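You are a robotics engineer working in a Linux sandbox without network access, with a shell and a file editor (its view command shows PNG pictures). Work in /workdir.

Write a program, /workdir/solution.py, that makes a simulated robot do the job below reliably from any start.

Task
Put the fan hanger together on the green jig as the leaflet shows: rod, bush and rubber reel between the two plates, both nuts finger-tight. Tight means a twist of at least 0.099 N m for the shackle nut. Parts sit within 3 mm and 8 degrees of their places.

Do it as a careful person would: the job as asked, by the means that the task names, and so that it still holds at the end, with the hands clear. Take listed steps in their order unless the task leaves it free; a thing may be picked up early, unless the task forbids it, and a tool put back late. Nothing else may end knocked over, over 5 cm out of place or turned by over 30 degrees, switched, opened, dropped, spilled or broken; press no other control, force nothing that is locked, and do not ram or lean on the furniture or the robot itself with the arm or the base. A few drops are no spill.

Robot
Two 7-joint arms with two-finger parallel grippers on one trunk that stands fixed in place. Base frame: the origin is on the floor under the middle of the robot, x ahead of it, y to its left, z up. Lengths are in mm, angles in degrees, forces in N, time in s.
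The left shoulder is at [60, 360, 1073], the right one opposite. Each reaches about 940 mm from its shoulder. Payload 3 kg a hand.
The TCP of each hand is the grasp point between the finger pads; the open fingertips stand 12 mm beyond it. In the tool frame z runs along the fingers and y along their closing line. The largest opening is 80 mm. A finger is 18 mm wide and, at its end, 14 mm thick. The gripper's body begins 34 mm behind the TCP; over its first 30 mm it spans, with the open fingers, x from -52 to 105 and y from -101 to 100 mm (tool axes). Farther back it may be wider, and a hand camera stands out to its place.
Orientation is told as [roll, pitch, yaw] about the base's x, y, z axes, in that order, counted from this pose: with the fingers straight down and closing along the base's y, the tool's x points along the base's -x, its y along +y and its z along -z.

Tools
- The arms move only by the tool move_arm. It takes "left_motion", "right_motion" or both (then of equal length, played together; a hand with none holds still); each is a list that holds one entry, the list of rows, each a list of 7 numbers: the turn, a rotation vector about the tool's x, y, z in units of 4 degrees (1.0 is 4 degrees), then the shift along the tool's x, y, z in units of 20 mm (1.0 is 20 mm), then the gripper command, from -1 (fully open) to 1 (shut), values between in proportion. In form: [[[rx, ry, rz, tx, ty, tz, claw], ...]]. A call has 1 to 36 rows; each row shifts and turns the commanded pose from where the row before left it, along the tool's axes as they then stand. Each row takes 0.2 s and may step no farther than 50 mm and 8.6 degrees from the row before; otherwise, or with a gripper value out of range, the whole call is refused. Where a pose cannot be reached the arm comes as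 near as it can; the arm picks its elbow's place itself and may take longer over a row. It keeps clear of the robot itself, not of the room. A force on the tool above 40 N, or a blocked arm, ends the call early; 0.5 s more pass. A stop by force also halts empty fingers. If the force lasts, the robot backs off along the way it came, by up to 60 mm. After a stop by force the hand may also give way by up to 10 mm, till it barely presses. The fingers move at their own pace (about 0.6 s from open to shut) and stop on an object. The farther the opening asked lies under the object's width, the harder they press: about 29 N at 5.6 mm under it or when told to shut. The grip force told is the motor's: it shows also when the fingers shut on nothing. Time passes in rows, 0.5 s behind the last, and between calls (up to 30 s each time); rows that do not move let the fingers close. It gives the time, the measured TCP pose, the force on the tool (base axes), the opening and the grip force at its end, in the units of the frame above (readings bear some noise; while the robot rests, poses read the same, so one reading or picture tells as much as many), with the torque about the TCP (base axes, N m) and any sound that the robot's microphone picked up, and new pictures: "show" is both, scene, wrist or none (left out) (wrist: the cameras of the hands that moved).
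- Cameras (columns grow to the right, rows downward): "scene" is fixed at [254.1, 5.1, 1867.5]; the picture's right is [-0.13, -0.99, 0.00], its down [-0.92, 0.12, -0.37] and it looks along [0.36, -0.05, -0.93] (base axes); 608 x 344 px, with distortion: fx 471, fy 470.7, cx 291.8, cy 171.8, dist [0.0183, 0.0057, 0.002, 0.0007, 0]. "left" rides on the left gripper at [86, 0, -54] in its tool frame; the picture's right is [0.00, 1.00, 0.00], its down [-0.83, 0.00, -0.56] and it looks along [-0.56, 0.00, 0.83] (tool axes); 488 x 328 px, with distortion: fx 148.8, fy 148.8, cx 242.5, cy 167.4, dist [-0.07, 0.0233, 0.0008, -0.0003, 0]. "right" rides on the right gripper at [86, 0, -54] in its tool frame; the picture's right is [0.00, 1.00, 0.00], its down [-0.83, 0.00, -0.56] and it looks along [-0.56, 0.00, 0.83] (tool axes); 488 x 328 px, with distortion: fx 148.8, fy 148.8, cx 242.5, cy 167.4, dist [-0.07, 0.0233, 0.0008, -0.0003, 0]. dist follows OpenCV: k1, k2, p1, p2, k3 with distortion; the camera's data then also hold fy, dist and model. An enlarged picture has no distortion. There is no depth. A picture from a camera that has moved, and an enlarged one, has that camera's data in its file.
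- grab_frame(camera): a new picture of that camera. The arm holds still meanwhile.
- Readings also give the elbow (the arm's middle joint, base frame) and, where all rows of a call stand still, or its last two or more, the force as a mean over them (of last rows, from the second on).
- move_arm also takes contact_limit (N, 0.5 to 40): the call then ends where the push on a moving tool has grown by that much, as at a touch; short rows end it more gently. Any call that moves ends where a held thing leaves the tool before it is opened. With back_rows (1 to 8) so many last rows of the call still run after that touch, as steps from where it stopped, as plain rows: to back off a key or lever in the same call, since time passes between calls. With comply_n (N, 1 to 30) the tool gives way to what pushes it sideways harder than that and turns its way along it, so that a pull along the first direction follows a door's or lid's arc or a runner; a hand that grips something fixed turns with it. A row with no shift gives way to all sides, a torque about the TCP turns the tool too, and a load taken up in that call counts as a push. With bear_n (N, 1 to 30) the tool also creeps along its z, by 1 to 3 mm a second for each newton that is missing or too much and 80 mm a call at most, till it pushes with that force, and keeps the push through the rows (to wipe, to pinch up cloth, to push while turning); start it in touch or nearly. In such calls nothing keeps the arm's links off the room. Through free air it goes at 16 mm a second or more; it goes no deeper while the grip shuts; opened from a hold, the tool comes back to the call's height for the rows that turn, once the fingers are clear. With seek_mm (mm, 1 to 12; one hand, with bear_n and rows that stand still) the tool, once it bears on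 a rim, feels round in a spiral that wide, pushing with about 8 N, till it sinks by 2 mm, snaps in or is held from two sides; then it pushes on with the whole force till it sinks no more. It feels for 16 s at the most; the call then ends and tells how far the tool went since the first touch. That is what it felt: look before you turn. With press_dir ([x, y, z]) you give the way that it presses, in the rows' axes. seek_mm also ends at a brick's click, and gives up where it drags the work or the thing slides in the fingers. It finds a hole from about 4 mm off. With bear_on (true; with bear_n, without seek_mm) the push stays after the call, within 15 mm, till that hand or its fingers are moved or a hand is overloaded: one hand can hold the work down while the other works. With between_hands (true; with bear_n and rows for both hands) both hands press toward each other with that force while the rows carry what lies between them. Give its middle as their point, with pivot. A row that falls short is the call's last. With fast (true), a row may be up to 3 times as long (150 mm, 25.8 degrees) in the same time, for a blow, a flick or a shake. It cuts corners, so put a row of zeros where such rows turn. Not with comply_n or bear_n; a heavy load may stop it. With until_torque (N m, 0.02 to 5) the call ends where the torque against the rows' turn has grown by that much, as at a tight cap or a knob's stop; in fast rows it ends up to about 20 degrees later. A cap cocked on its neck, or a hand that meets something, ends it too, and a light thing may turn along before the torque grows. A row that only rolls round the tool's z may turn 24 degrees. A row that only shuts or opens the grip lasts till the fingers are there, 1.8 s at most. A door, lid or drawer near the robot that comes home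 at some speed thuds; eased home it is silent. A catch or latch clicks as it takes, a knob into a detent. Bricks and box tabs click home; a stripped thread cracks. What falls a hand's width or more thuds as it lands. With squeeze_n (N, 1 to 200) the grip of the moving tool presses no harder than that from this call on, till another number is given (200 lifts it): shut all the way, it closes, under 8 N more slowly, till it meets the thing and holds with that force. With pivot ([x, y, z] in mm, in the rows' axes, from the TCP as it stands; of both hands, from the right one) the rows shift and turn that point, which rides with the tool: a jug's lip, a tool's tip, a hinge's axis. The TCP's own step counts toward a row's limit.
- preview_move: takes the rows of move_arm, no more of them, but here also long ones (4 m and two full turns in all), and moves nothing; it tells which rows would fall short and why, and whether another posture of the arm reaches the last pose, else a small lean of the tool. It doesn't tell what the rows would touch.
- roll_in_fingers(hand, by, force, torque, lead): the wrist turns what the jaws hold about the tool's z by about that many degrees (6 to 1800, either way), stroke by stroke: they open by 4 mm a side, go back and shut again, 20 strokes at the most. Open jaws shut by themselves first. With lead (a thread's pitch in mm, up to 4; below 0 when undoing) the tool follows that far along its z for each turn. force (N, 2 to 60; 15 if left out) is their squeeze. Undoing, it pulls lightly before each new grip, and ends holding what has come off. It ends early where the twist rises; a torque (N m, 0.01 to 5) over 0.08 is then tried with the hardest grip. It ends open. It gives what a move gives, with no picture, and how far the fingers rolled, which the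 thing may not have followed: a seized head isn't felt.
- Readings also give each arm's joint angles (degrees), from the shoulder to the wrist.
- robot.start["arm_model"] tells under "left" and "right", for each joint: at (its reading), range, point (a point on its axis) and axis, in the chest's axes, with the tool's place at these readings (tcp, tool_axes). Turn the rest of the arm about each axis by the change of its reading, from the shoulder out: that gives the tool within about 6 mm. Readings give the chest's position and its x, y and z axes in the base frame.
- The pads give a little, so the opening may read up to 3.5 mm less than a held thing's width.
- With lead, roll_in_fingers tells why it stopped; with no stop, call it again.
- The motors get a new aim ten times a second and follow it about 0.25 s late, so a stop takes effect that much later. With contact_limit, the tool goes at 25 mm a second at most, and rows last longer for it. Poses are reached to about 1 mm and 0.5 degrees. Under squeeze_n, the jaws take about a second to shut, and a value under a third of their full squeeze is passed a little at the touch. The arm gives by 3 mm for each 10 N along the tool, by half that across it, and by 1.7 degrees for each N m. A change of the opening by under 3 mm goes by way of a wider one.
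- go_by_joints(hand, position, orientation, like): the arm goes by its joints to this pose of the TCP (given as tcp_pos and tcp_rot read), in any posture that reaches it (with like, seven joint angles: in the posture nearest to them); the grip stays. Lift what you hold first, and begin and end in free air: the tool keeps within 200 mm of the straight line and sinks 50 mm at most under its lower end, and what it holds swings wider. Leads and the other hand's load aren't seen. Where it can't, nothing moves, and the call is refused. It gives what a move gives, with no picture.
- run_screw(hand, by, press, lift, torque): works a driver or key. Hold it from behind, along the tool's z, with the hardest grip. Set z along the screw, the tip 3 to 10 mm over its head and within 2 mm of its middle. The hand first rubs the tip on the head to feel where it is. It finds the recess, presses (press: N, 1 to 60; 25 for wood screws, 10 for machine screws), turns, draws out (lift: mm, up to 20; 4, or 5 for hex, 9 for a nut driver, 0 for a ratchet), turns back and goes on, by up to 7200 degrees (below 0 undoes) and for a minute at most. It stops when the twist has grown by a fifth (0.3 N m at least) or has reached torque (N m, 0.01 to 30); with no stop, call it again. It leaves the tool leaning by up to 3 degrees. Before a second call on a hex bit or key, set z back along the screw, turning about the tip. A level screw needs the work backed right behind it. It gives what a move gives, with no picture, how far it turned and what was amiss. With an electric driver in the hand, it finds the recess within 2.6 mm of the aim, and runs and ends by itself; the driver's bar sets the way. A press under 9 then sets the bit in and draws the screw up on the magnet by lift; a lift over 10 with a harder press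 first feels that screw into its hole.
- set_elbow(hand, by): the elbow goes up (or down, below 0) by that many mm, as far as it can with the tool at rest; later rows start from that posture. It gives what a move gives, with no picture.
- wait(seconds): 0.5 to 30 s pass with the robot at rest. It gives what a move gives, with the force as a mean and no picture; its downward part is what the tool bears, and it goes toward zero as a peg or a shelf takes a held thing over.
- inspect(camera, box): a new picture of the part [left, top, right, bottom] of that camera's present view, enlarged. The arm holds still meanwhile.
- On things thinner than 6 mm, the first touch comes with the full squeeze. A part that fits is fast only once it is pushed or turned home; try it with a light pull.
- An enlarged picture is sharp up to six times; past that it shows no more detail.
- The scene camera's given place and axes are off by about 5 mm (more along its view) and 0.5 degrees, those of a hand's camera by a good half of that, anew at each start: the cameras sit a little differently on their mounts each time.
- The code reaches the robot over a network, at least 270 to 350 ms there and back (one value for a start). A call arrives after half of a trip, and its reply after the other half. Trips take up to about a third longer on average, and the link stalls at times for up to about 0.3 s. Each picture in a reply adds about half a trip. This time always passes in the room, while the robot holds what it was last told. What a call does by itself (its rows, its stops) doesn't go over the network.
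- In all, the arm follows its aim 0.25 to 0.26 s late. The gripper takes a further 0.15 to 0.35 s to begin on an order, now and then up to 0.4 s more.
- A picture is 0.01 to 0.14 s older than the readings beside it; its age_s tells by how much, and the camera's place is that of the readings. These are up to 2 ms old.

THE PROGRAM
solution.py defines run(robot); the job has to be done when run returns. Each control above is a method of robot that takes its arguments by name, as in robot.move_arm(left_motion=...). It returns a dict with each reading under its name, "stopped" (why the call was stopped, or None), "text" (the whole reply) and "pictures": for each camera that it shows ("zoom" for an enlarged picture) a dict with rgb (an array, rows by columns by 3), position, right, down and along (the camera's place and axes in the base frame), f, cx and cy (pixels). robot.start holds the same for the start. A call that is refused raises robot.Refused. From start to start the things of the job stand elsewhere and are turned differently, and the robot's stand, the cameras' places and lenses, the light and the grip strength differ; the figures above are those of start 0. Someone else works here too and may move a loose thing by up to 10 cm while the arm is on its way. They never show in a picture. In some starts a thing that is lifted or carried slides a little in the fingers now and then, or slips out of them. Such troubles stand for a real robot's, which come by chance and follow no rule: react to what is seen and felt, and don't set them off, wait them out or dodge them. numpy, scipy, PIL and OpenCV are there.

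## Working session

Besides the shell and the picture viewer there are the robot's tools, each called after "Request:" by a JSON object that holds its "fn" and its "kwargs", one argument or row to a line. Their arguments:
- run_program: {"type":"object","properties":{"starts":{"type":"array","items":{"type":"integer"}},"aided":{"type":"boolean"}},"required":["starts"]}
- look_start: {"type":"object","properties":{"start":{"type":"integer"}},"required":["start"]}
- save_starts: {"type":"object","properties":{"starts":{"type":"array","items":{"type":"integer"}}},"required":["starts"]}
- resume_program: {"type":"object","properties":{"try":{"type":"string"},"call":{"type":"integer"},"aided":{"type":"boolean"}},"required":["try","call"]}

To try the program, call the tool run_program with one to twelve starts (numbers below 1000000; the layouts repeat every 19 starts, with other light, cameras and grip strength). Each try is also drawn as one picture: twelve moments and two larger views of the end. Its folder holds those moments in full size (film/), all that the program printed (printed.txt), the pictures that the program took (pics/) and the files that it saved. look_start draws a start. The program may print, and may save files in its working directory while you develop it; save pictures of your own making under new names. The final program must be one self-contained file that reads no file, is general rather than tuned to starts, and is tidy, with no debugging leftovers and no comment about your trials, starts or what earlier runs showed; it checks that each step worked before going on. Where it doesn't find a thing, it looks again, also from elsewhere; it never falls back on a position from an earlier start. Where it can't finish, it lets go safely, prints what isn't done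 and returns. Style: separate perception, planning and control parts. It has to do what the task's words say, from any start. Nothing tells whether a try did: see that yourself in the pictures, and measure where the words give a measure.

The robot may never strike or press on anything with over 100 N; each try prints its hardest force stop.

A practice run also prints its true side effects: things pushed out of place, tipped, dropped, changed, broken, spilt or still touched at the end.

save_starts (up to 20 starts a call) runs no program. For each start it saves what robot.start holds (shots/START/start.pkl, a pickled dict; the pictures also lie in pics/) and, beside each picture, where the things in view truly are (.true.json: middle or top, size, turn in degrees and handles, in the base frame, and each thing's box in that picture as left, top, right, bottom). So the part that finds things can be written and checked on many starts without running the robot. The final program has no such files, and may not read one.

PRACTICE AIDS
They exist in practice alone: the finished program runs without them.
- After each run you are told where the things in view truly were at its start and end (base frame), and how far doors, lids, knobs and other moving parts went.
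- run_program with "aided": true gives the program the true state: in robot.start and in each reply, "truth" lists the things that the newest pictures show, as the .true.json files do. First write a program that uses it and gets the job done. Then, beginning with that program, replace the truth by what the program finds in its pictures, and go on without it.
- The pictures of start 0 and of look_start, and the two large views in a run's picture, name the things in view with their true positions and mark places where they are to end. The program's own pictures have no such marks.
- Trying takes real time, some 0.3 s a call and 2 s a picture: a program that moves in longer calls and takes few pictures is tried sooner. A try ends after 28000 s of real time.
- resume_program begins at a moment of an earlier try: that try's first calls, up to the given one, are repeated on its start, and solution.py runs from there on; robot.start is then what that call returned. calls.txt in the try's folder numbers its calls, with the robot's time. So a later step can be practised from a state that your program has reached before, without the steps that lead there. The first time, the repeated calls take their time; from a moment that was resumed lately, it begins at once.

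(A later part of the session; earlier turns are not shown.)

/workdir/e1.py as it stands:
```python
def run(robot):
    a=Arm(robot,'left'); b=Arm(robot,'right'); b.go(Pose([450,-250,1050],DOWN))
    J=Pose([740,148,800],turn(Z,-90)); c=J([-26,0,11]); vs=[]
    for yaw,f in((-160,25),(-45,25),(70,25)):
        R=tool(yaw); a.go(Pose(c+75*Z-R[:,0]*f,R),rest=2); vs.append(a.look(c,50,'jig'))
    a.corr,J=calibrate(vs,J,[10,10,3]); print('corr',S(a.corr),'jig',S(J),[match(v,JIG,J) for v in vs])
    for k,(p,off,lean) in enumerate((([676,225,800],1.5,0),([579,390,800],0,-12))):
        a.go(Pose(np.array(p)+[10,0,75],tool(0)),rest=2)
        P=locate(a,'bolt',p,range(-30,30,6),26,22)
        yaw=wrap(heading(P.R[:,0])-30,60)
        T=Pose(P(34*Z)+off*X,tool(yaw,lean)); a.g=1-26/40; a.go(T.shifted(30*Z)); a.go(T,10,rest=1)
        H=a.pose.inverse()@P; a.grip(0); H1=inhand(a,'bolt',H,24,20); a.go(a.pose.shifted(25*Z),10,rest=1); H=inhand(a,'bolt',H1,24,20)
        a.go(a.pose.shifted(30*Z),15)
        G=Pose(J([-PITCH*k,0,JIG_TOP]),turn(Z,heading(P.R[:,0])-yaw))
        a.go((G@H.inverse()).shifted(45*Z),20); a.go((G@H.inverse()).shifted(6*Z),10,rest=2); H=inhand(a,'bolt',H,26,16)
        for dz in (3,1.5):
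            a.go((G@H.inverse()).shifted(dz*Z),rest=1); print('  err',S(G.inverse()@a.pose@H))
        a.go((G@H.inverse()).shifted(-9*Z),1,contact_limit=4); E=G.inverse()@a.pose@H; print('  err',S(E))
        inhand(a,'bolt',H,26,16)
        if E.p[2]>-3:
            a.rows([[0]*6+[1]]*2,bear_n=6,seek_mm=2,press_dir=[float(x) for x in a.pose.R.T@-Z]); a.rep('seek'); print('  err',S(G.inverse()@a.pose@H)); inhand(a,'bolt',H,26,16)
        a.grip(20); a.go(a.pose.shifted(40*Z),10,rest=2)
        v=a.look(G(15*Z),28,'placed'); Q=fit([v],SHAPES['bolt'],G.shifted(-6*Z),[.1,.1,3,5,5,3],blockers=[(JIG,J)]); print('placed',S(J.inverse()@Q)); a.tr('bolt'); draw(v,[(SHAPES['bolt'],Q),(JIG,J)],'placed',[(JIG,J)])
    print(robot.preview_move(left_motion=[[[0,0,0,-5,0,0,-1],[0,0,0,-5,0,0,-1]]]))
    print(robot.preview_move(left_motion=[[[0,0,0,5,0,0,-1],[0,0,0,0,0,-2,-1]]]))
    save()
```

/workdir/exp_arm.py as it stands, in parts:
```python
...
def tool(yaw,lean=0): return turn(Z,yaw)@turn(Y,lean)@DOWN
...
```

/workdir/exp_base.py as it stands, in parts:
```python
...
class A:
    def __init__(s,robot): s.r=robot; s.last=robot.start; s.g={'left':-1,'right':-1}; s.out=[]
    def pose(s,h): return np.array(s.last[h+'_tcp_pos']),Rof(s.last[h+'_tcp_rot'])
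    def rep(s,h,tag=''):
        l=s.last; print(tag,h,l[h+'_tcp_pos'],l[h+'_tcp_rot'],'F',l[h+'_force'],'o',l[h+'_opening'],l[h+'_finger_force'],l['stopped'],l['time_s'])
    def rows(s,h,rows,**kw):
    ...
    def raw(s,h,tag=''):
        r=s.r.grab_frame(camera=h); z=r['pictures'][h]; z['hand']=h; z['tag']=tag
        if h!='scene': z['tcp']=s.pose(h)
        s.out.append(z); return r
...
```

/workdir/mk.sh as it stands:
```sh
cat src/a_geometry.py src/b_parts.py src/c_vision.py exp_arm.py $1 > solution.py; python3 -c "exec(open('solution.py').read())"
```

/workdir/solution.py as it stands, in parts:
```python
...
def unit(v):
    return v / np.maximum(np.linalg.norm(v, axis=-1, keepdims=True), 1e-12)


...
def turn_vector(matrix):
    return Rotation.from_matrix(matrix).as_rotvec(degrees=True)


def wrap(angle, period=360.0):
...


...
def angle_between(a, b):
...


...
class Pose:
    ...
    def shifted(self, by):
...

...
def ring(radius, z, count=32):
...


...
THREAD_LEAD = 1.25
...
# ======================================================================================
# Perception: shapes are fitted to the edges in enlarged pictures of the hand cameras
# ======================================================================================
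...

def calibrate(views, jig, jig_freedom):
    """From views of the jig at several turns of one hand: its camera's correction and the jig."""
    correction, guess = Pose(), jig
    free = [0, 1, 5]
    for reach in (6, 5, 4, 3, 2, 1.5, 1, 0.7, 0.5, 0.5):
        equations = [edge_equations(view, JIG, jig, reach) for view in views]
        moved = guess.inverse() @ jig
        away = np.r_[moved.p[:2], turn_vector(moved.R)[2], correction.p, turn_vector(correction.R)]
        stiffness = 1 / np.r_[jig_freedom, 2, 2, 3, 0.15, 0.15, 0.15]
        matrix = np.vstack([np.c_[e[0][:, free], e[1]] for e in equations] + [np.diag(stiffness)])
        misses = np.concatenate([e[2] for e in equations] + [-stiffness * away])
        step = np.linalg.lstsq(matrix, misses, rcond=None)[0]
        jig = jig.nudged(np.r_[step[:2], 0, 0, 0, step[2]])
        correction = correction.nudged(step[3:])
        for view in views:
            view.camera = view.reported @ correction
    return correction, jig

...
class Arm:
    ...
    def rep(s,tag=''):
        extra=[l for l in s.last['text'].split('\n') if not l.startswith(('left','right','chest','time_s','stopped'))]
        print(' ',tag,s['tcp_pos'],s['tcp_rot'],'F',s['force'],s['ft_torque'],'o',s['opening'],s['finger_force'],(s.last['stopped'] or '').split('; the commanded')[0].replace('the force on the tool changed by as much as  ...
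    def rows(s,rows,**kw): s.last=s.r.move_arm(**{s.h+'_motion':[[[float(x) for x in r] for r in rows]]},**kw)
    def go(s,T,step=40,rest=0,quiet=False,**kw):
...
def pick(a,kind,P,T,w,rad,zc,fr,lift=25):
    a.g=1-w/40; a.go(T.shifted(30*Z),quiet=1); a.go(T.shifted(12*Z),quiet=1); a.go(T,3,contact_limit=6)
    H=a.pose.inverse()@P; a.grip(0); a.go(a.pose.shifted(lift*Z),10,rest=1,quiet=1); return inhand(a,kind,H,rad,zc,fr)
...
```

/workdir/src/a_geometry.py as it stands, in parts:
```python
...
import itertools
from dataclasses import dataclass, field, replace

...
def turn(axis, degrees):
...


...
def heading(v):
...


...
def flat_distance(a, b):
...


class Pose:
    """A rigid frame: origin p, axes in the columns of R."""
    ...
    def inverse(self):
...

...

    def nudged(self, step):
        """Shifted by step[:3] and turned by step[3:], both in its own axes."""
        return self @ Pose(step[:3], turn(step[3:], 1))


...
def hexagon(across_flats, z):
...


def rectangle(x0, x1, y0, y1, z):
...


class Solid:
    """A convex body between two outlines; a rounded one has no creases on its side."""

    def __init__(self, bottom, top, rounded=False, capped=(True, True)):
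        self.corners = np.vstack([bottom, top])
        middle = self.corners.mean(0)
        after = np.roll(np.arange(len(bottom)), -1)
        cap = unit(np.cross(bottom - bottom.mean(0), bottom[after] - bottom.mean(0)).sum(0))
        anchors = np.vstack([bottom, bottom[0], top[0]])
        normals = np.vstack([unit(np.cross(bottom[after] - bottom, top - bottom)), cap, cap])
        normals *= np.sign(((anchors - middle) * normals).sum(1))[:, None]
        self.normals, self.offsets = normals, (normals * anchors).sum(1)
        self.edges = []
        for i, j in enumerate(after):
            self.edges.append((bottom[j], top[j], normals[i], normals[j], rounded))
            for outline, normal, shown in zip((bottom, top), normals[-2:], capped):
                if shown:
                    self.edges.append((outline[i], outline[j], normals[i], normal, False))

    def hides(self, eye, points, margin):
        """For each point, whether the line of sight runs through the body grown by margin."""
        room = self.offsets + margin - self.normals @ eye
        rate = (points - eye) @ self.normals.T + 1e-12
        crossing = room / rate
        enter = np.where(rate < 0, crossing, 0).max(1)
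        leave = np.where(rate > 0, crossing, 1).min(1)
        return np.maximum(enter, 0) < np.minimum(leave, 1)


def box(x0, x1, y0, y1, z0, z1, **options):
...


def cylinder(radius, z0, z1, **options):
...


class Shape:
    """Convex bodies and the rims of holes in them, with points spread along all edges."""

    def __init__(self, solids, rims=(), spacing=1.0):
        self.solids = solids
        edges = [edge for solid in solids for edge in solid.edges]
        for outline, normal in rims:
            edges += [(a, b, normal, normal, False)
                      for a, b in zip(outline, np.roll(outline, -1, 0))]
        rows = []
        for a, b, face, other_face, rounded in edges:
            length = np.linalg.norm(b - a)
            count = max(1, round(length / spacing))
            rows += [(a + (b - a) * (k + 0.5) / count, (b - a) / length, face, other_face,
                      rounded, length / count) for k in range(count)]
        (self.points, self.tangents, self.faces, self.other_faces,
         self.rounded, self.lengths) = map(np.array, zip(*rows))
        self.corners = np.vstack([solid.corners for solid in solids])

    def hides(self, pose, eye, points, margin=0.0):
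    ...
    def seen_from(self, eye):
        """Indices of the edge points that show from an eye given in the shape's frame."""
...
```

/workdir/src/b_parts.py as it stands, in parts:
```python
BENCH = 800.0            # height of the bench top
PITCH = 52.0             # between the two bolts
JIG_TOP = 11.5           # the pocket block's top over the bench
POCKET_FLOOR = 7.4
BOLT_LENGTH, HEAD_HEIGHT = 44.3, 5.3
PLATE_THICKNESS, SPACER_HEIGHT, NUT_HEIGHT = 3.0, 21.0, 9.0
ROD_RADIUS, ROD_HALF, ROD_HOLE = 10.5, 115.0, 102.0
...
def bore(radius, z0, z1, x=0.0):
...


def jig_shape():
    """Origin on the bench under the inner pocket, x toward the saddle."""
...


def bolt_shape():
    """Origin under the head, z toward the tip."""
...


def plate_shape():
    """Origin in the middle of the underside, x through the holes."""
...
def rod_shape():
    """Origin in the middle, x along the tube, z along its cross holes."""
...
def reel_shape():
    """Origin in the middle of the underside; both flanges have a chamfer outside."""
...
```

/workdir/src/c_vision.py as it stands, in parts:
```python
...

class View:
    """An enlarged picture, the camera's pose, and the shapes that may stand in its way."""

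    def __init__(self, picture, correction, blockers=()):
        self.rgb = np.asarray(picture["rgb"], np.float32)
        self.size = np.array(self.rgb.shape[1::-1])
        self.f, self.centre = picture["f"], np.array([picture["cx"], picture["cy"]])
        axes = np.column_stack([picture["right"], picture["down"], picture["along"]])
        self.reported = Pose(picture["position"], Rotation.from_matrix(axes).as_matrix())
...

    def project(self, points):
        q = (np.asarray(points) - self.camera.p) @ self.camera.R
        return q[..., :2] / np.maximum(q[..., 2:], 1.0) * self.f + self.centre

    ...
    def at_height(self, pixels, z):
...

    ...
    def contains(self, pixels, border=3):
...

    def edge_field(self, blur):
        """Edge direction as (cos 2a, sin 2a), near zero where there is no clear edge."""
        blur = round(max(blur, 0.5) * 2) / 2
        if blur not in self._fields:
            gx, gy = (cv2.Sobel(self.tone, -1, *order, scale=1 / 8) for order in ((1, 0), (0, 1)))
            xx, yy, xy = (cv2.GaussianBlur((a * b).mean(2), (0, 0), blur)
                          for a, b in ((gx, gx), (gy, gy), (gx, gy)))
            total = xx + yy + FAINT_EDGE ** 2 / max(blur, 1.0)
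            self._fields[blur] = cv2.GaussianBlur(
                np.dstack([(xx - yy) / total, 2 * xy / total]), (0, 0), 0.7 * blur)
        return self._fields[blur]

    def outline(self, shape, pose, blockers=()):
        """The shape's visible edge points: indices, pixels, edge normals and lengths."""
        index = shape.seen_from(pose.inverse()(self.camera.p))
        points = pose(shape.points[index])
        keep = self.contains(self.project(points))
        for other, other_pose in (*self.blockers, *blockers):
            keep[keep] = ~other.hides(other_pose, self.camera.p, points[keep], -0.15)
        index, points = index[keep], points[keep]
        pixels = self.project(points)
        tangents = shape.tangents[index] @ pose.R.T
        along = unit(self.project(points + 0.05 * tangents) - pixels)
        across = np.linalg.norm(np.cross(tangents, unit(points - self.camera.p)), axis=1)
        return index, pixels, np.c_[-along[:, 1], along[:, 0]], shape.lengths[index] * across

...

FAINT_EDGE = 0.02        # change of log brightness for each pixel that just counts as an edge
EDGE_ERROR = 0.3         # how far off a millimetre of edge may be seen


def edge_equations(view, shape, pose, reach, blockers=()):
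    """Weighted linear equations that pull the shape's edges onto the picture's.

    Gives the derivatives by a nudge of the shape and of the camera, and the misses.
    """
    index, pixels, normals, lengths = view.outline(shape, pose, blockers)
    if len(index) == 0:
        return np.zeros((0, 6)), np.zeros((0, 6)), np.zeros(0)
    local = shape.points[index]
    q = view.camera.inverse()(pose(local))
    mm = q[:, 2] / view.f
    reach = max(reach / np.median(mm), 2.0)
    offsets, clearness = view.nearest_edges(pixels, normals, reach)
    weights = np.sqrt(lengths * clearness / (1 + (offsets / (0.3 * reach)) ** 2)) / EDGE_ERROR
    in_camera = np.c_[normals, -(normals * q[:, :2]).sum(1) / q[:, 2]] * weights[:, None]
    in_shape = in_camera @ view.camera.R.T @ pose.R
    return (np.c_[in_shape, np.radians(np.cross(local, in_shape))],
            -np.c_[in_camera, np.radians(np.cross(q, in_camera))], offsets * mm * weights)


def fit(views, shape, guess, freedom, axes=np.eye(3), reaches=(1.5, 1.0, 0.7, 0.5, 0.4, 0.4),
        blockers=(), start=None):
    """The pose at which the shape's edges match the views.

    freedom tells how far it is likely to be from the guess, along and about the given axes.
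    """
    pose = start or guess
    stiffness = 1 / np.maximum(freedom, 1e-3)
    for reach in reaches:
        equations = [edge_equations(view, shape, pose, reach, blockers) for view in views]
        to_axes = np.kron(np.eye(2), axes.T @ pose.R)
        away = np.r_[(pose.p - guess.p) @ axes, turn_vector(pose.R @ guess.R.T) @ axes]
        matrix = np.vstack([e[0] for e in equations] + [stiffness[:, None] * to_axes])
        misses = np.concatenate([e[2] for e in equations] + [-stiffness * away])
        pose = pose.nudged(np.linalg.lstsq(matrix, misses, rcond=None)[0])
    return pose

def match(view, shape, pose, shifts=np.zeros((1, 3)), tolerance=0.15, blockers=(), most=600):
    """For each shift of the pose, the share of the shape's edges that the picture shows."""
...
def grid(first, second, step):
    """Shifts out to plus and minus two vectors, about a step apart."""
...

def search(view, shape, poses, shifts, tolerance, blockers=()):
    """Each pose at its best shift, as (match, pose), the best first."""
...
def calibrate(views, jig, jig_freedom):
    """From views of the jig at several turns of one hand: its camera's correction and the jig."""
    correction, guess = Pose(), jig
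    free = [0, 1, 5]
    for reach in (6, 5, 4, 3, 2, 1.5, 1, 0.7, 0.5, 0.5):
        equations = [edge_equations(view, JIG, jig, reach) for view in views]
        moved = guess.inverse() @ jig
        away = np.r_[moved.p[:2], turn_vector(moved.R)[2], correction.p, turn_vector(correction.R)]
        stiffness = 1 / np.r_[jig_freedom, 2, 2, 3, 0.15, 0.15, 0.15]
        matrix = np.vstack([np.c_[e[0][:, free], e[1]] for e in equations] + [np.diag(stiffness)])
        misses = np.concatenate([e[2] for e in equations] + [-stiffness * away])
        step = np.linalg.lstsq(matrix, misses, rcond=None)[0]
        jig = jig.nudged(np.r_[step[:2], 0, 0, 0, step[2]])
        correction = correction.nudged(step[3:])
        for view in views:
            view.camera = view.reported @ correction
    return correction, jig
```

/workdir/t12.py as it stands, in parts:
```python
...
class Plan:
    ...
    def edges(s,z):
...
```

```bash
cd /workdir && ls src && cat src/b_parts.py && cat e3.py | cut -c1-240
```

```text
a_geometry.py
b_parts.py
c_vision.py


BENCH = 800.0            # height of the bench top
PITCH = 52.0             # between the two bolts
JIG_TOP = 11.5           # the pocket block's top over the bench
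POCKET_FLOOR = 7.4
BOLT_LENGTH, HEAD_HEIGHT = 44.3, 5.3
PLATE_THICKNESS, SPACER_HEIGHT, NUT_HEIGHT = 3.0, 21.0, 9.0
ROD_RADIUS, ROD_HALF, ROD_HOLE = 10.5, 115.0, 102.0
THREAD_LEAD = 1.25


def bore(radius, z0, z1, x=0.0):
    return [(ring(radius, z0) + x * X, -Z), (ring(radius, z1) + x * X, Z)]


def jig_shape():
    """Origin on the bench under the inner pocket, x toward the saddle."""
    solids = [box(-82, 28, -26, 26, 0, JIG_TOP), box(28, 198, -26, 26, 0, 4),
              box(160, 174, -24, 24, 4, 34, capped=(False, False))]
    solids[2].edges = []
    return Shape(solids, [(hexagon(13.75, JIG_TOP) + x * X, Z) for x in (0, -PITCH)])


def bolt_shape():
    """Origin under the head, z toward the tip."""
    neck = BOLT_LENGTH - 2
    return Shape([Solid(hexagon(13, 0), hexagon(13, HEAD_HEIGHT)),
                  cylinder(3.95, HEAD_HEIGHT, neck, capped=(False, False)),
                  Solid(ring(3.95, neck), ring(3, BOLT_LENGTH), True, (False, True))], spacing=0.8)


def plate_shape():
    """Origin in the middle of the underside, x through the holes."""
    a = np.linspace(-np.pi / 2, np.pi / 2, 21)
    end = np.c_[PITCH / 2 + 13 * np.cos(a), 13 * np.sin(a), 0 * a]
    outline = np.vstack([end, -end])
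    return Shape([Solid(outline, outline + PLATE_THICKNESS * Z, True)],
                 [rim for x in (-PITCH / 2, PITCH / 2) for rim in bore(4.5, 0, PLATE_THICKNESS, x)])


def rod_shape():
    """Origin in the middle, x along the tube, z along its cross holes."""
    hole = ring(4.5, 0)
    hole[:, 2] = np.sqrt(ROD_RADIUS ** 2 - hole[:, 1] ** 2)
    ends = [ring(ROD_RADIUS, x)[:, [2, 0, 1]] for x in (-ROD_HALF, ROD_HALF)]
    return Shape([Solid(*ends, True)], [(hole * [1, 1, s] + x * X, s * Z)
                                        for x in (-ROD_HOLE, ROD_HOLE) for s in (1, -1)])


def reel_shape():
    """Origin in the middle of the underside; both flanges have a chamfer outside."""
    top = SPACER_HEIGHT
    return Shape([Solid(ring(18.5, 0), ring(20, 1.5), True, (True, False)), cylinder(20, 1.5, 3.5),
                  cylinder(12, 3.5, top - 3.5, capped=(False, False)),
                  cylinder(20, top - 3.5, top - 1.5),
                  Solid(ring(20, top - 1.5), ring(18.5, top), True, (False, True))],
                 bore(6.3, 0, top))


JIG = jig_shape()
SHAPES = dict(bolt=bolt_shape(), plate=plate_shape(), rod=rod_shape(), reel=reel_shape(),
              bush=Shape([cylinder(6, 0, SPACER_HEIGHT)], bore(4.4, 0, SPACER_HEIGHT)),
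              nut=Shape([Solid(hexagon(13, 0), hexagon(13, NUT_HEIGHT))], bore(4.35, 0, NUT_HEIGHT), 0.7))
FINGER = Shape([box(-9, 9, -1.5, 12.5, -5, 12), Solid(rectangle(-10.5, 10.5, 6.5, 14, -5), rectangle(-10.5, 10.5, 17, 27, -25))], spacing=9)
PALM = Shape([box(-25, 25, -100, 100, -100, -33)], spacing=99)
def run(robot):
    a,b,J=setup(robot)
    for k,p in enumerate(([650,192,800],[599,214,800])):
        a.go(Pose(np.array(p)+[5,0,85],tool(0)),quiet=1); a.go(Pose(np.array(p)+[5,0,60],tool(0)),rest=2,quiet=1)
        P=locate(a,'nut',p,range(-30,30,6),16,5); yaw=wrap(heading(P.R[:,0]),60); fr=(1,.3,1,1,3,1)
        H=pick(a,'nut',P,Pose(P(13.3*Z),tool(yaw)),26,12,5,fr)
        v=a.look(J([-26,0,45]),40,'tips')
        G=Pose(J([-52*(1-k),0,52]),turn(Z,heading(P.R[:,0])-yaw))
        H=insert(a,'nut',H,G,4,12,5,fr,lim=3); inhand(a,'nut',H,12,5,fr); print('CALL after placing nut',a.last['time_s'])
        if k==0:
            for i in range(6):
                t0=time.time()
                a.last=robot.roll_in_fingers(hand='left',by=360 if i==0 else 1800,lead=1.25,torque=0.15,force=15); a.rep('roll'); print(time.time()-t0, a.last['text'].split('\n')[0])
                draw(a.look(G.p-5*Z,16,'roll'),[],'roll'); a.tr('nut')
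                if a.last['stopped']: break
        else:
            def spin(deg,**kw):
                n=int(np.ceil(abs(deg)/20)); a.rows([[0,0,deg/n/4,0,0,max(deg,0)/n/360*1.25/20,a.g]]*n,**kw); a.rep(f'spin {deg}')
            spin(60,bear_n=3,until_torque=.12); a.look(G.p-5*Z,16,'roll'); a.tr('nut')
            for i in range(3):
                a.grip(22); spin(-120); a.grip(0); spin(120,until_torque=.12); draw(a.look(G.p-5*Z,16,'roll'),[],'spin'); a.tr('nut')
        a.grip(30); a.go(a.pose.shifted(40*Z),10,rest=2,quiet=1); draw(a.look(J([-26,0,40]),40,'done'),[],'done'); a.tr('nut'); a.tr('plate'); a.tr('bolt')
    save()
```

```bash
cd /workdir && mkdir -p old && cp -r src old/src0 && python3 - <<'E'
s=open('src/a_geometry.py').read()
s=s.replace("from dataclasses import dataclass, field, replace","from dataclasses import dataclass")
s=s.replace('''    def nudged(self, step):''','''    def spun(self, degrees):
        return self @ Pose(R=turn(Z, degrees))

    def nudged(self, step):''')
s=s.replace('''class Solid:''','''def lattice(x0, x1, y0, y1, z0, z1, spacing):
    """Points that fill a box."""
    spans = [np.linspace(a, b, int(np.ceil((b - a) / spacing)) + 1)
             for a, b in ((x0, x1), (y0, y1), (z0, z1))]
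    return np.stack(np.meshgrid(*spans), -1).reshape(-1, 3)


class Solid:''')
s=s.replace('''    """Convex bodies and the rims of holes in them, with points spread along all edges."""

    def __init__(self, solids, rims=(), spacing=1.0):
        self.solids = solids
''','''    """Convex bodies and the rims of holes in them, with points spread along all edges.

    Rough bodies only take up room: their edges are not looked for.
    """

    def __init__(self, solids, rims=(), spacing=1.0, rough=()):
        self.solids = [*solids, *rough]
''')
s=s.replace('''        self.corners = np.vstack([solid.corners for solid in solids])
''','''        self.corners = np.vstack([solid.corners for solid in self.solids])
        self.low, self.high = self.corners.min(0), self.corners.max(0)
''')
open('src/a_geometry.py','w').write(s)

s=open('src/b_parts.py').read()
a=s.index('    solids = [box(-82'); b=s.index('def bolt_shape')
s=s[:a]+'''    return Shape([box(-82, 28, -26, 26, 0, JIG_TOP), box(28, 198, -26, 26, 0, 4)],
                 [(hexagon(13.75, JIG_TOP) + x * X, Z) for x in (0, -PITCH)],
                 rough=[box(160, 174, -24, 24, 4, 34)])


'''+s[b:]
a=s.index('JIG = jig_shape')
s=s[:a]+'''def bush_shape():
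    return Shape([cylinder(6, 0, SPACER_HEIGHT)], bore(4.4, 0, SPACER_HEIGHT))


def nut_shape():
    return Shape([Solid(hexagon(13, 0), hexagon(13, NUT_HEIGHT))], bore(4.35, 0, NUT_HEIGHT), 0.7)


def resting(height, tilt=0):
    return Pose((BENCH + height) * Z, turn(X, tilt))


@dataclass(frozen=True, eq=False)
class Kind:
    """A sort of part: how it looks, how it may lie and how it is held."""
    name: str
    shape: Shape
    rests: tuple              # poses that it can rest in, the usual one first
    period: int               # a turn about z that leaves it as it was
    focus: tuple              # the point to look at, and how much around it
    extent: float
    width: float              # between the pads
    holds: tuple              # points that may go between the pads
    sides: tuple = (0,)       # headings in its frame at which the hand's camera may stand
    play: float = 6.5         # between the part and each open pad
    overhang: float = -1.0    # how far the fingertips may reach under it
    mouth: tuple = (0, 0, 0)  # the point that goes on or in first


ROUND = 15
JIG = jig_shape()
BOLT = Kind("bolt", bolt_shape(), (resting(0), resting(4.5), resting(6.5, 94)), 60,
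            (0, 0, 20), 25, 7.9, ((0, 0, 33),), sides=(0, 15, 30, 45))
PLATE = Kind("plate", plate_shape(), (resting(16), resting(1)), 180,
             (0, 0, 1.5), 40, 26, ((0, 0, 2.5),), play=2.3, overhang=6)
BUSH = Kind("bush", bush_shape(), (resting(0), resting(4.5), resting(6, 90)), ROUND,
            (0, 0, 10), 18, 12, ((0, 0, 11),))
REEL = Kind("reel", reel_shape(), (resting(0), resting(4.5), resting(20, 90)), ROUND,
            (0, 0, 10), 26, 39, ((0, 0, 10),))
ROD = Kind("rod", rod_shape(), (resting(25.7), resting(ROD_RADIUS)), 180,
           (-85, 0, 5), 36, 21, ((-22, 0, -1), (-40, 0, -1)), sides=(180,), play=5,
           mouth=(-ROD_HOLE, 0, -ROD_RADIUS))
NUT = Kind("nut", nut_shape(), (resting(0), resting(4.5), resting(6.5, 90)), 60,
           (0, 0, 5), 14, 13, ((0, 0, 4.5),))
KINDS = (ROD, PLATE, REEL, NUT, BUSH, BOLT)     # the easiest to tell first


@dataclass(eq=False)
class Part:
    kind: Kind
    pose: Pose

    @property
    def body(self):
        return self.kind.shape, self.pose

    @property
    def middle(self):
        return self.pose((self.kind.shape.low + self.kind.shape.high) / 2)

    @property
    def foot(self):
        return self.pose(self.kind.shape.corners)[:, 2].min()

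    def covers(self, point, margin):
        shape, local = self.kind.shape, self.pose.inverse()(point)
        return bool(((local > shape.low - margin) & (local < shape.high + margin)).all())


@dataclass(frozen=True, eq=False)
class Step:
    """A step of the leaflet. Places and heights are in the jig's frame."""
    name: str
    kind: Kind
    place: tuple              # where the part is let go
    period: int               # a turn about z that fits as well
    entry: float              # the height at which its mouth meets its guide
    guides: tuple = ()        # the steps whose parts it goes over; none for a pocket


def leaflet():
    tips = POCKET_FLOOR + BOLT_LENGTH
    lower = POCKET_FLOOR + HEAD_HEIGHT
    spacers = lower + PLATE_THICKNESS
    upper = spacers + SPACER_HEIGHT
    outer = Step("outer bolt", BOLT, (-PITCH, 0, POCKET_FLOOR), 60, JIG_TOP)
    inner = Step("inner bolt", BOLT, (0, 0, POCKET_FLOOR), 60, JIG_TOP)
    bush = Step("bush", BUSH, (-PITCH, 0, spacers), ROUND, tips, (outer,))
    return (outer, inner,
            Step("lower plate", PLATE, (-PITCH / 2, 0, lower), 180, tips, (outer, inner)),
            bush,
            Step("reel", REEL, (-PITCH, 0, spacers), ROUND, upper, (bush,)),
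            Step("rod", ROD, (ROD_HOLE, 0, spacers + ROD_RADIUS), 360, tips, (inner,)),
            Step("upper plate", PLATE, (-PITCH / 2, 0, upper), 180, tips, (outer, inner)),
            Step("outer nut", NUT, (-PITCH, 0, tips - PLAIN_END), ROUND, tips, (outer,)),
            Step("inner nut", NUT, (0, 0, tips - PLAIN_END), ROUND, tips, (inner,)))


STEPS = leaflet()
NUT_SEAT = POCKET_FLOOR + HEAD_HEIGHT + 2 * PLATE_THICKNESS + SPACER_HEIGHT
'''
s=s.replace("THREAD_LEAD = 1.25\n","THREAD_LEAD = 1.25\nPLAIN_END = 4.8          # how far a nut slides onto a bolt before the thread takes it\n")
open('src/b_parts.py','w').write(s)

s=open('src/c_vision.py').read()
a=s.index('class View:'); b=s.index('    def project(')
s=s[:a]+'''FAINT_EDGE = 0.02        # change of log brightness for each pixel that just counts as an edge
EDGE_ERROR = 0.3         # how far off a millimetre of edge may be seen
CAMERA_MOUNT = Pose([86, 0, -54], turn(Y, -34.2) @ turn(Z, 90))
FINGER = Shape([box(-9, 9, -1.5, 12.5, -5, 12),
                Solid(rectangle(-10.5, 10.5, 6.5, 14, -5), rectangle(-10.5, 10.5, 17, 27, -25))])
PALM = Shape([box(-25, 25, -100, 100, -100, -33)], spacing=50)


def hand_bodies(tool, opening):
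    """What the hand puts in the way of its own camera."""
    return [(PALM, tool), *((FINGER, tool.spun(a) @ Pose(opening / 2 * Y)) for a in (0, 180))]


def lens(picture):
    """The camera matrix and the distortion of a picture."""
    matrix = [[picture["f"], 0, picture["cx"]],
              [0, picture.get("fy", picture["f"]), picture["cy"]], [0, 0, 1]]
    return np.array(matrix, float), np.array(picture.get("dist", np.zeros(5)), float)


def edge_directions(tone, blur, faint):
    """Edge direction as (cos 2a, sin 2a), near zero where there is no clear edge."""
    gx, gy = (cv2.Sobel(tone, -1, *order, scale=1 / 8) for order in ((1, 0), (0, 1)))
    xx, yy, xy = (cv2.GaussianBlur(cv2.transform(a * b, np.full((1, 3), 1 / 3)), (0, 0), blur)
                  for a, b in ((gx, gx), (gy, gy), (gx, gy)))
    total = xx + yy + faint ** 2 / max(blur, 1.0)
    return np.dstack([(xx - yy) / total, 2 * xy / total])


class View:
    """A picture without distortion, the camera's pose, and the shapes that stand in its way."""

    def __init__(self, picture, correction=Pose(), blockers=()):
        self.rgb = np.asarray(picture["rgb"], np.float32)
        self.size = np.array(self.rgb.shape[1::-1])
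        self.f, self.centre = picture["f"], np.array([picture["cx"], picture["cy"]])
        self.matrix = np.c_[np.eye(3, 2) * self.f, [*self.centre, 1]]
        matrix, distortion = lens(picture)
        if distortion.any():
            self.rgb = cv2.undistort(self.rgb, matrix, distortion, None, self.matrix)
        axes = np.column_stack([picture["right"], picture["down"], picture["along"]])
        self.reported = Pose(picture["position"], Rotation.from_matrix(axes).as_matrix())
        self.camera = self.reported @ correction
        self.blockers = list(blockers)
        self.tone = cv2.GaussianBlur(np.log(self.rgb + 30), (0, 0), 0.7)
        self._fields = {}

    def correct(self, correction):
        self.camera = self.reported @ correction

'''+s[b:]
a=s.index('    def edge_field('); b=s.index('    def outline(')
s=s[:a]+'''    def from_plane(self, z):
        """The homography from x and y at a height to the picture."""
        return self.matrix @ self.camera.R.T @ np.column_stack([X, Y, z * Z - self.camera.p])

    def edge_field(self, blur):
        blur = round(max(blur, 0.5) * 2) / 2
        if blur not in self._fields:
            self._fields[blur] = cv2.GaussianBlur(edge_directions(self.tone, blur, FAINT_EDGE),
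                                                  (0, 0), 0.7 * blur)
        return self._fields[blur]

'''+s[b:]
a=s.rindex('FAINT_EDGE = 0.02'); b=s.index('def edge_equations')
s=s[:a]+s[b:]
s=s.replace("            view.camera = view.reported @ correction\n    return","            view.correct(correction)\n    return")
open('src/c_vision.py','w').write(s)
E
cat > src/d_finding.py <<'E'


def green_bars(view):
    """Poses, but for a half turn, of the middles of green things as large as the jig."""
    red, green, blue = cv2.split(view.rgb)
    labels, _ = ndimage.label((green > 1.12 * np.maximum(red, blue)) & (green > 40), np.ones((3, 3)))
    for label in np.flatnonzero(np.bincount(labels.ravel())[1:] > 150) + 1:
        points = view.at_height(np.argwhere(labels == label)[:, ::-1], BENCH + 8)
        middle, (length, width), yaw = cv2.minAreaRect(points[:, :2].astype(np.float32))
        if length < width:
            length, width, yaw = width, length, yaw + 90
        if 260 < length < 305 and 35 < width < 100 and np.hypot(*middle) < 1000:
            yield Pose([*middle, BENCH], turn(Z, yaw))


def find_jig(views, bar):
    """The jig's pose from that of a green bar, or None where the edges do not bear it out."""
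    view = min(views, key=lambda view: flat_distance(view.camera.p, bar.p))
    origin = Pose(-(JIG.low + JIG.high) / 2 * X)
    poses = [bar.spun(end + yaw) @ origin for end in (0, 180) for yaw in np.arange(-6, 6.1, 0.75)]
    score, pose = search(view, JIG, poses, grid(27 * X, 27 * Y, 1.5), 1.0)[0]
    return pose if score > 0.5 else None


def surface_points(views):
    """Points on all that stands on the bench, by stereo between views taken side by side."""
    def mean(image):
        return cv2.blur(image, (7, 7))

    greys = [view.tone.mean(2) for view in views]
    greys = [grey - cv2.GaussianBlur(grey, (0, 0), 4) for grey in greys]
    eyes = np.array([view.camera.p for view in views])
    top = eyes[:, 2].mean()
    levels = top - 1 / np.linspace(1 / (top - BENCH + 15), 1 / 90, 130)
    heights = []
    for view, grey in zip(views, greys):
        neighbours = np.argsort(np.linalg.norm(eyes - view.camera.p, axis=1))[1:4]
        level = mean(grey)
        spread = mean(grey * grey) - level * level + 1e-4
        best, height = np.full_like(grey, 0.55), np.full_like(grey, np.nan)
        for z in levels:
            to_plane, likeness = np.linalg.inv(view.from_plane(z)), []
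            for k in neighbours:
                other = cv2.warpPerspective(greys[k], views[k].from_plane(z) @ to_plane,
                                            grey.shape[::-1], flags=BACKWARD)
                other_level = mean(other)
                likeness.append(2 * (mean(grey * other) - level * other_level)
                                / (spread + mean(other * other) - other_level * other_level))
            best_two = (sum(likeness) - np.min(likeness, axis=0)) / 2
            height[best_two > best] = z
            best = np.maximum(best, best_two)
        heights.append(height)
    agreed = []
    for view, height in zip(views, heights):
        pixels = np.dstack(np.meshgrid(*map(np.arange, view.size)))
        points = view.at_height(pixels, np.nan_to_num(height))
        votes = sum(abs(cv2.remap(other_height, other.project(points).astype(np.float32), None,
                                  cv2.INTER_NEAREST) - height) < 4
                    for other, other_height in zip(views, heights))
        agreed.append(points[votes >= 3])
    cube = np.array([6, 6, 4])
    cubes, counts = np.unique(np.vstack(agreed) // cube, axis=0, return_counts=True)
    return (cubes[counts >= 3] + 0.5) * cube


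BACKWARD = cv2.INTER_LINEAR | cv2.WARP_INVERSE_MAP


class Overlay:
    """Several views laid over each other on level planes, where edges at that height add up."""

    CELL = 1.25

    def __init__(self, views, middle, half_size):
        self.views, self.low = views, middle[:2] - half_size
        self.size = [int(2 * half / self.CELL) for half in half_size]
        self._fields = {}

    def edge_field(self, z):
        if z not in self._fields:
            from_cells = np.c_[np.eye(3, 2) * self.CELL, [*self.low, 1]]
            total, count = 0, 0.3
            for view in self.views:
                tone = cv2.warpPerspective(view.tone, view.from_plane(z) @ from_cells, self.size,
                                           flags=BACKWARD)
                seen = cv2.erode((tone[..., 0] > 0).astype(np.float32), np.ones((7, 7)))[..., None]
                total, count = total + seen * edge_directions(tone, 0.5, 0.03), count + seen
            self._fields[z] = total / count
        return self._fields[z]

    def suggest(self, kind, rest, count=30):
        """The poses at which the outline of a resting part, seen from above, shows best."""
        shape = kind.shape
        index = shape.seen_from(rest.inverse()(1e4 * Z))
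        heights = rest(shape.points[index])[:, 2]
        z = round(np.median(heights))
        index = index[abs(heights - z) < 3]
        weights = shape.lengths[index, None] / shape.lengths[index].sum()
        radius = np.linalg.norm(rest(shape.points[index])[:, :2], axis=1).max()
        half = int(radius / self.CELL) + 2
        layers = cv2.split(self.edge_field(z))
        best, best_yaw = np.zeros_like(layers[0]), np.zeros_like(layers[0])
        for yaw in np.arange(0, kind.period if rest.R[2, 2] > 0.9 else 360, 170 / radius):
            pose = Pose(R=turn(Z, yaw)) @ rest
            column, row = np.rint(pose(shape.points[index])[:, :2] / self.CELL + half).astype(int).T
            tx, ty, _ = pose.R @ shape.tangents[index].T
            kernel = np.zeros((2 * half + 1, 2 * half + 1, 2), np.float32)
            np.add.at(kernel, (row, column), np.c_[ty * ty - tx * tx, -2 * tx * ty] * weights)
            score = sum(cv2.filter2D(layer, -1, part, borderType=cv2.BORDER_CONSTANT)
                        for layer, part in zip(layers, cv2.split(kernel)))
            best_yaw[score > best] = yaw
            best = np.maximum(best, score)
        peaks = np.argwhere((best == ndimage.maximum_filter(best, 9)) & (best > 0.2))
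        return [Pose([*(self.low + self.CELL * peak[::-1]), 0], turn(Z, best_yaw[tuple(peak)])) @ rest
                for peak in peaks[np.argsort(-best[tuple(peaks.T)])][:count]]

    def rate(self, part):
        """Fits a suggested part to the nearest views and tells how well it matches them."""
        middle, shape = part.middle, part.kind.shape
        views = sorted((view for view in self.views if view.contains(view.project(middle), 15)),
                       key=lambda view: np.linalg.norm(view.camera.p - middle))[:4]
        part.pose = fit(views, shape, part.pose, [3, 3, 0.3, 0, 0, 10], reaches=(2, 1.5, 1))
        return sum(match(view, shape, part.pose)[0] for view in views) / max(len(views), 1.5)

    def find(self, kind, count, ruled_out):
        """Up to count parts of a kind, the likeliest first."""
        least = 0.38 if kind is BOLT else 0.6
        rated, found = [], []
        for rest in kind.rests:
            parts = (Part(kind, pose) for pose in self.suggest(kind, rest))
            rated += [(self.rate(part), part) for part in parts if not ruled_out(part)]
            found = []
            for score, part in sorted(rated, key=lambda entry: -entry[0]):
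                if score > least and not any(other.covers(part.middle, 5) for _, other in found):
                    found.append((score, part))
            if sum(score > 0.68 for score, _ in found) >= count:
                break
        return [part for _, part in found[:count]]


SEEN = 0.55              # the share of a part's edges that a close view has to show


def turns_about_z(pose, span, step):
    return [Pose(pose.p, turn(Z, yaw) @ pose.R) for yaw in np.arange(-span, span + 0.01, step)]


def locate(views, part):
    """A resting part near where it is expected, or None if the last view does not show it."""
    kind, view = part.kind, views[-1]
    poses = turns_about_z(part.pose, *((30, 6) if kind.period == 60 else (4, 2)))
    _, pose = search(view, kind.shape, poses, grid(8 * X, 8 * Y, 0.7), 0.4)[0]
    spin = 0 if kind.period == ROUND and pose.R[2, 2] > 0.9 else 20
    pose = fit([view], kind.shape, pose, [5, 5, 0, 0, 0, spin])
    pose = fit(views, kind.shape, pose, [5, 5, 3 if len(views) > 1 else 0.3, 0, 0, spin],
               reaches=(2, 1.5, 1, 0.7, 0.5, 0.4))
    return pose if match(view, kind.shape, pose)[0] > SEEN else None


def locate_held(view, kind, tool, held):
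    """Where a part sits in the tool's frame, given where it sat; None if it does not show."""
    shape, before = kind.shape, tool @ held
    stayed = fit([view], shape, before, [1, 0.5, 0.1, 1, 5, 0.2 if kind.period == ROUND else 4],
                 turn(Z, heading(tool.R[:, 1]) - 90))
    pad = Pose(tool(PAD * Z), tool.R)
    poses = [pad @ Pose(R=turn(Y, pitch)) @ pad.inverse() @ before for pitch in range(-24, 25, 2)]
    _, slid = search(view, shape, poses, grid(12 * Z, 2 * tool.R[:, 0], 0.5), 0.3)[0]
    slid = fit([view], shape, slid, [2, 0.5, 2, 1, 5, 0.2 if kind.period == ROUND else 4],
               turn(Z, heading(tool.R[:, 1]) - 90))
    score, pose = max((match(view, shape, stayed)[0] + 0.04, stayed),
                      (match(view, shape, slid)[0], slid), key=lambda entry: entry[0])
    return tool.inverse() @ pose if score > SEEN else None


PAD = 4.0                # the middle of the pads along the tool's z


class Scene:
    """What is known of the bench. Each arm has its own measure of the jig's pose."""

    def __init__(self):
        self.jig = {}
        self.fitted = {}          # step: the pose of its part in the jig's frame
        self.loose = []
        self.mistaken = []        # parts that were not there on a close look
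        self.surface = np.zeros((0, 3))
        self.clutter = np.zeros((0, 3))

    def assembly(self, side, without=None):
        return [Part(step.kind, self.jig[side] @ pose)
                for step, pose in self.fitted.items() if step is not without]

    def bodies(self, side, without=None):
        """The jig and the parts on it."""
        return [(JIG, self.jig[side]), *(part.body for part in self.assembly(side, without))]

    def missing(self, kind):
        return (sum(step.kind is kind and step not in self.fitted for step in STEPS)
                - sum(part.kind is kind for part in self.loose))

    def add_parts(self, overlay, side):
        """Looks for all parts whose place is not known."""
        def ruled_out(part):
            known = (*self.loose, *self.assembly(side),
                     *(other for other in self.mistaken if other.kind is part.kind))
            return any(other.covers(part.middle, 4) for other in known)

        for kind in KINDS:
            if self.missing(kind) > 0:
                self.loose += overlay.find(kind, self.missing(kind), ruled_out)

    def set_surface(self, points, bodies=()):
        """Keeps as clutter the points over the bench that the known bodies do not explain."""
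        self.surface = points
        points = points[points[:, 2] > BENCH + 9]
        for shape, pose in bodies:
            local = pose.inverse()(points)
            gap = np.linalg.norm(local - np.clip(local, shape.low, shape.high), axis=1)
            points = points[gap > 22]
        self.clutter = points

    def refit_jig(self, side, view, blockers=()):
        blockers = [*blockers, *(part.body for part in self.assembly(side))]
        self.jig[side] = fit([view], JIG, self.jig[side], [0.5, 0.5, 0, 0, 0, 0.03],
                             reaches=(1.5, 1, 0.7, 0.5), blockers=blockers)

    def see_fitted(self, side, view, step, pose, freedom, blockers=()):
        """A step's part near a pose in the jig's frame, or None if the view does not show it."""
        blockers = [*blockers, *self.bodies(side, without=step)]
        jig, shape = self.jig[side], step.kind.shape
        pose = fit([view], shape, jig @ pose, freedom, blockers=blockers)
        seen = match(view, shape, pose, blockers=blockers)[0] > SEEN - 0.1
        return jig.inverse() @ pose if seen else None
E
python3 -c "
import numpy as np
exec(open('src/a_geometry.py').read()); print(turn(Y,-34.2)@turn(Z,90))"
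```

```text
[[ 1.83648779e-16 -8.27080574e-01 -5.62083378e-01]
 [ 1.00000000e+00  2.22044605e-16  0.00000000e+00]
 [ 1.24807582e-16 -5.62083378e-01  8.27080574e-01]]
```

```bash
cd /workdir && cat > src/e_planning.py <<'E'


# ======================================================================================
# Planning: grasps and routes that the arms can reach and where the hands have room
# ======================================================================================

SIGN = {"left": 1, "right": -1}
DOWN = np.diag([-1.0, 1.0, -1.0])
FINGERTIPS = rectangle(-9, 9, -9, 9, 12)
CLEAR = BENCH + 64       # what is this high passes over every part
LEANS = (0, 10, -10, 20, -20, 30, 38, 45)
RELAY_COST = 25.0        # of setting a part down on the way and taking it anew


def tool_axes(yaw, lean=0.0):
    """Fingers down and turned by yaw; a lean about the closing line lifts the camera."""
    return turn(Z, yaw) @ turn(Y, lean) @ DOWN


def tool_yaw(tool):
    return heading(tool.R[:, 1]) - 90


def shoulder(side):
    return np.array([60.0, 360.0 * SIGN[side], 1073.0])


def spare_reach(side, tool):
    """How much farther the wrist could go from the shoulder."""
    flange = (tool(-207 * Z) - shoulder(side)) @ tool.R
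    return 715 - np.hypot(flange[2], np.hypot(*flange[:2]) - 88)


def wrist_roll(side, tool):
    """How far the last joint is from the middle of its range, which ends at 164."""
    bearing = heading(tool(-207 * Z) - shoulder(side))
    return wrap(tool_yaw(tool) - bearing + 45 * SIGN[side])


def upright_tool(side, point, roll):
    """The upright tool with a given wrist roll, as near to a point as is easy to reach."""
    out = (point - shoulder(side)) * [1, 1, 0]
    point = point - unit(out) * max(np.linalg.norm(out) - 775, 0)
    return Pose(point, tool_axes(heading(out) - 45 * SIGN[side] + roll))


def lifted_to(tool, height, points=FINGERTIPS):
    """The tool raised so that none of its points is under a height."""
    return tool.shifted(max(height - tool(points)[:, 2].min(), 0) * Z)


def hand_points(opening):
    """Points that fill the hand, in the tool's frame."""
    finger = np.vstack([lattice(-9, 9, 0, 14, -5, 12, 3.6), lattice(-10, 10, 5, 21, -15, -8, 7),
                        lattice(-10, 10, 10, 30, -34, -18, 7)]) + opening / 2 * Y
    return np.vstack([finger, finger * [1, -1, 1],
                      lattice(-30, 30, -103, 103, -32, -32, 7),
                      lattice(-32, 32, -103, 103, -100, -40, 16),
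                      lattice(-52, 45, -25, 25, -100, -36, 8),
                      lattice(62, 107, -20, 20, -75, -34, 7),
                      lattice(-42, 42, -42, 42, -260, -100, 21)])


def load_points(kind, held):
    return held(kind.shape.points[::len(kind.shape.points) // 300 + 1])


def between(side, start, end, step=40.0):
    """Poses from start to end, a row apart; the wrist turns the way that its range allows."""
    swing = wrap(tool_yaw(end) - tool_yaw(start))
    swing += 360 * round((wrist_roll(side, end) - wrist_roll(side, start) - swing) / 360)
    tilt = turn_vector(start.R.T @ turn(Z, -swing) @ end.R)
    count = int(max(np.linalg.norm(end.p - start.p) / step,
                    (abs(swing) + np.linalg.norm(tilt)) / 7.5)) + 1
    return [Pose(start.p + t * (end.p - start.p), turn(Z, t * swing) @ start.R @ turn(tilt, t))
            for t in np.arange(1, count + 1) / count]


class Terrain:
    """The height of what stands on the bench, on a grid of 1 mm."""

    CORNER, SIZE = np.array([150, -800]), np.array([1000, 1600])

    def __init__(self, points, bodies=()):
        self.heights = np.zeros(self.SIZE, np.float32)
        solids = [pose(solid.corners) for shape, pose in bodies for solid in shape.solids]
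        for corners in sorted(solids, key=lambda corners: corners[:, 2].max()):
            outline = cv2.convexHull(np.column_stack(self.cells(corners)[::-1]))
            cv2.fillConvexPoly(self.heights, outline, corners[:, 2].max())
        dotted = np.zeros_like(self.heights)
        np.maximum.at(dotted, self.cells(points), points[:, 2])
        self.heights = np.maximum(self.heights, cv2.dilate(dotted, np.ones((7, 7))))
        self.padded = self.highest_within(12) + 6

    def cells(self, points):
        return tuple(np.clip(np.rint(points[:, :2] - self.CORNER), 0, self.SIZE - 1).astype(np.int32).T)

    def highest_within(self, radius):
        disc = cv2.getStructuringElement(cv2.MORPH_ELLIPSE, (2 * radius + 1,) * 2)
        return cv2.dilate(self.heights, disc)

    def crowding(self, points):
        """A cost that is high where the points run into something, and low where they come near."""
        cells, z = self.cells(points), points[:, 2]
        inside = np.clip(np.maximum(self.heights[cells], BENCH) - z, 0, 3).sum()
        near = np.clip(self.padded[cells] - z, 0, 3).sum()
        return 15 * np.sqrt(inside) + 0.6 * np.sqrt(near)


def strain(side, tool):
    """The cost of a pose to the arm: for its lean and for coming near the arm's limits."""
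    spare, roll = spare_reach(side, tool), abs(wrist_roll(side, tool))
    if spare < 0 or roll > 162:
        return np.inf
    return (0.3 * angle_between(tool.R[:, 2], -Z) + 0.1 * max(30 - spare, 0)
            + 0.01 * roll + 0.2 * max(roll - 135, 0))


def grasps(part):
    """All ways to grip a part from above, as (its pose, the tool's pose, cost)."""
    kind = part.kind
    if part.pose.R[2, 2] > 0.9:
        twins = [part.pose.spun(a) for a in range(0, 360, kind.period)]
        ways = [(pose, heading(pose.R[:, 0]) + side) for pose in twins for side in kind.sides]
    else:
        ways = [(part.pose, heading(part.pose.R[:, 2]) + side) for side in (0, 180)]
    floor = max(part.foot - kind.overhang, BENCH + 0.7)
    for (pose, camera), (rank, hold), lean in itertools.product(ways, enumerate(kind.holds), LEANS):
        tool = Pose(pose(hold), tool_axes(camera + 180, lean)) @ Pose(-PAD * Z)
        yield pose, lifted_to(tool, floor), 3.0 * rank


@dataclass
class Transfer:
    """Which hand takes a part and how, and the poses at which it may let go of it."""
    cost: float
    side: str
    part: Part
    tool: Pose
    held: Pose
    targets: list
    direct: bool = True


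class Planner:
    def __init__(self, scene):
        self.scene = scene
        self.shunned = []         # (side, tool) of what was tried and went wrong

    def terrain(self, side, without=None):
        scene = self.scene
        bodies = [part.body for part in scene.loose if part is not without]
        return Terrain(scene.clutter, bodies + (scene.bodies(side, without) if side in scene.jig else []))

    def cost(self, side, tool, points, terrain):
        cost = strain(side, tool)
        if cost == np.inf:
            return cost
        return cost + terrain.crowding(tool(points)) + 40 * sum(
            side == other_side and flat_distance(tool.p, other.p) < 15
            and np.linalg.norm(turn_vector(tool.R.T @ other.R)) < 25
            for other_side, other in self.shunned)

    def seats(self, side, step):
        """The poses that fulfil a step."""
        return [self.scene.jig[side] @ Pose(step.place).spun(a) for a in range(0, 360, step.period)]

    def best_target(self, side, kind, held, targets, terrain):
        """The target at which the hand has the easiest time, and its cost."""
        points, to_tool = hand_points(kind.width + 2 * kind.play), held.inverse()
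        costs = [self.cost(side, lifted_to(target @ to_tool, target(kind.mouth)[2] + 1), points, terrain)
                 + 0.8 * angle_between(target.R[:, 2], Z) for target in targets]
        return min(costs), targets[np.argmin(costs)]

    def best_transfer(self, part, hands, targets_for):
        """The cheapest way to bring a part to a target. hands maps each side to its tool's pose."""
        best, points = None, hand_points(part.kind.width + 2 * part.kind.play)
        for side, now in hands.items():
            terrain = self.terrain(side, without=part)
            ways = [(cost + self.cost(side, tool, points, terrain) + 0.01 * np.linalg.norm(tool.p - now.p)
                     + 0.01 * np.linalg.norm(turn_vector(tool.R.T @ now.R)), pose, tool)
                    for pose, tool, cost in grasps(part)]
            for cost, pose, tool in sorted(ways, key=lambda way: way[0]):
                if cost >= (best.cost if best else np.inf):
                    break
                held = tool.inverse() @ pose
                targets = targets_for(side, held)
                cost += self.best_target(side, part.kind, held, targets, terrain)[0]
                if cost < (best.cost if best else np.inf):
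                    best = Transfer(cost, side, part, tool, held, targets)
        return best

    def free_spot(self, part, goal):
        """A bare place on the bench that both hands reach, not far off the part's way."""
        scene = self.scene
        terrain = Terrain(scene.surface, [other.body for other in scene.loose])
        seen = cv2.morphologyEx((terrain.heights > 0).astype(np.uint8), cv2.MORPH_CLOSE, np.ones((25, 25)))
        room = cv2.distanceTransform(seen * (terrain.heights < BENCH + 8), cv2.DIST_L2, 5)
        spots = lattice(300, 900, -400, 400, BENCH, BENCH, 8)
        far = np.max([np.linalg.norm((spots - shoulder(side))[:, :2], axis=1) for side in SIGN], axis=0)
        cells = terrain.cells(spots)
        cost = (np.linalg.norm(spots - part.middle, axis=1) + np.linalg.norm(spots - goal, axis=1)
                + 30 * np.maximum(42 - room[cells], 0) + 30 * np.maximum(far - 780, 0)
                + 3 * np.maximum(cv2.dilate(terrain.heights, np.ones((181, 181)))[cells] - BENCH - 45, 0))
        return spots[cost.argmin()]

    def transfer(self, part, step, hands, takers):
        """How one of the takers brings a part to its place, or first to a free spot; or None."""
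        def seats(side, _):
            return self.seats(side, step)

        def on_spot(_, held):
            """Upright, or so near to it that a part that was lying settles on its foot."""
            closing = held.R[1]
            tilts = (0,) if part.pose.R[2, 2] > 0.9 else (0, 6, -6, 12, -12, 18, -18)
            return [spot.spun(a) @ Pose(R=turn(closing, tilt)) for a in range(0, 360, 20) for tilt in tilts]

        takers = {side: hands[side] for side in takers}
        direct = self.best_transfer(part, takers, seats) if part.pose.R[2, 2] > 0.9 else None
        if direct and direct.cost < RELAY_COST:
            return direct
        goal = self.scene.jig["left"](step.place)
        spot = Pose(self.free_spot(part, goal) - part.kind.shape.low[2] * Z)
        relay = self.best_transfer(part, takers, on_spot)
        onward = self.best_transfer(Part(part.kind, spot), hands, seats)
        if relay and onward:
            relay.cost, relay.direct = relay.cost + RELAY_COST + onward.cost, False
            if not direct or relay.cost < direct.cost:
                return relay
        return direct

    def route(self, side, start, end, points):
        """Poses that lead up, across and down, with the turn where there is room for it."""
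        terrain, routes = self.terrain(side), []
        middle = (start.p + end.p) / 2
        for extra, pivot in itertools.product(
                (0, 50, 120, 200), (None, start.p, end.p, middle, middle - 100 * X, middle - 200 * X)):
            first, last = (lifted_to(pose, CLEAR + extra, points) for pose in (start, end))
            stops = [first, last]
            if pivot is not None:
                point = np.array([*pivot[:2], max(first.p[2], last.p[2])])
                stops[1:1] = [Pose(point, turn(Z, heading(point - shoulder(side))
                                               - heading(pose.p - shoulder(side))) @ pose.R)
                              for pose in stops]
            across = [lifted_to(pose, CLEAR, points) for a, b in itertools.pairwise(stops)
                      for pose in between(side, a, b, 30)]
            poses = between(side, start, first, 20) + across + between(side, last, end, 20)
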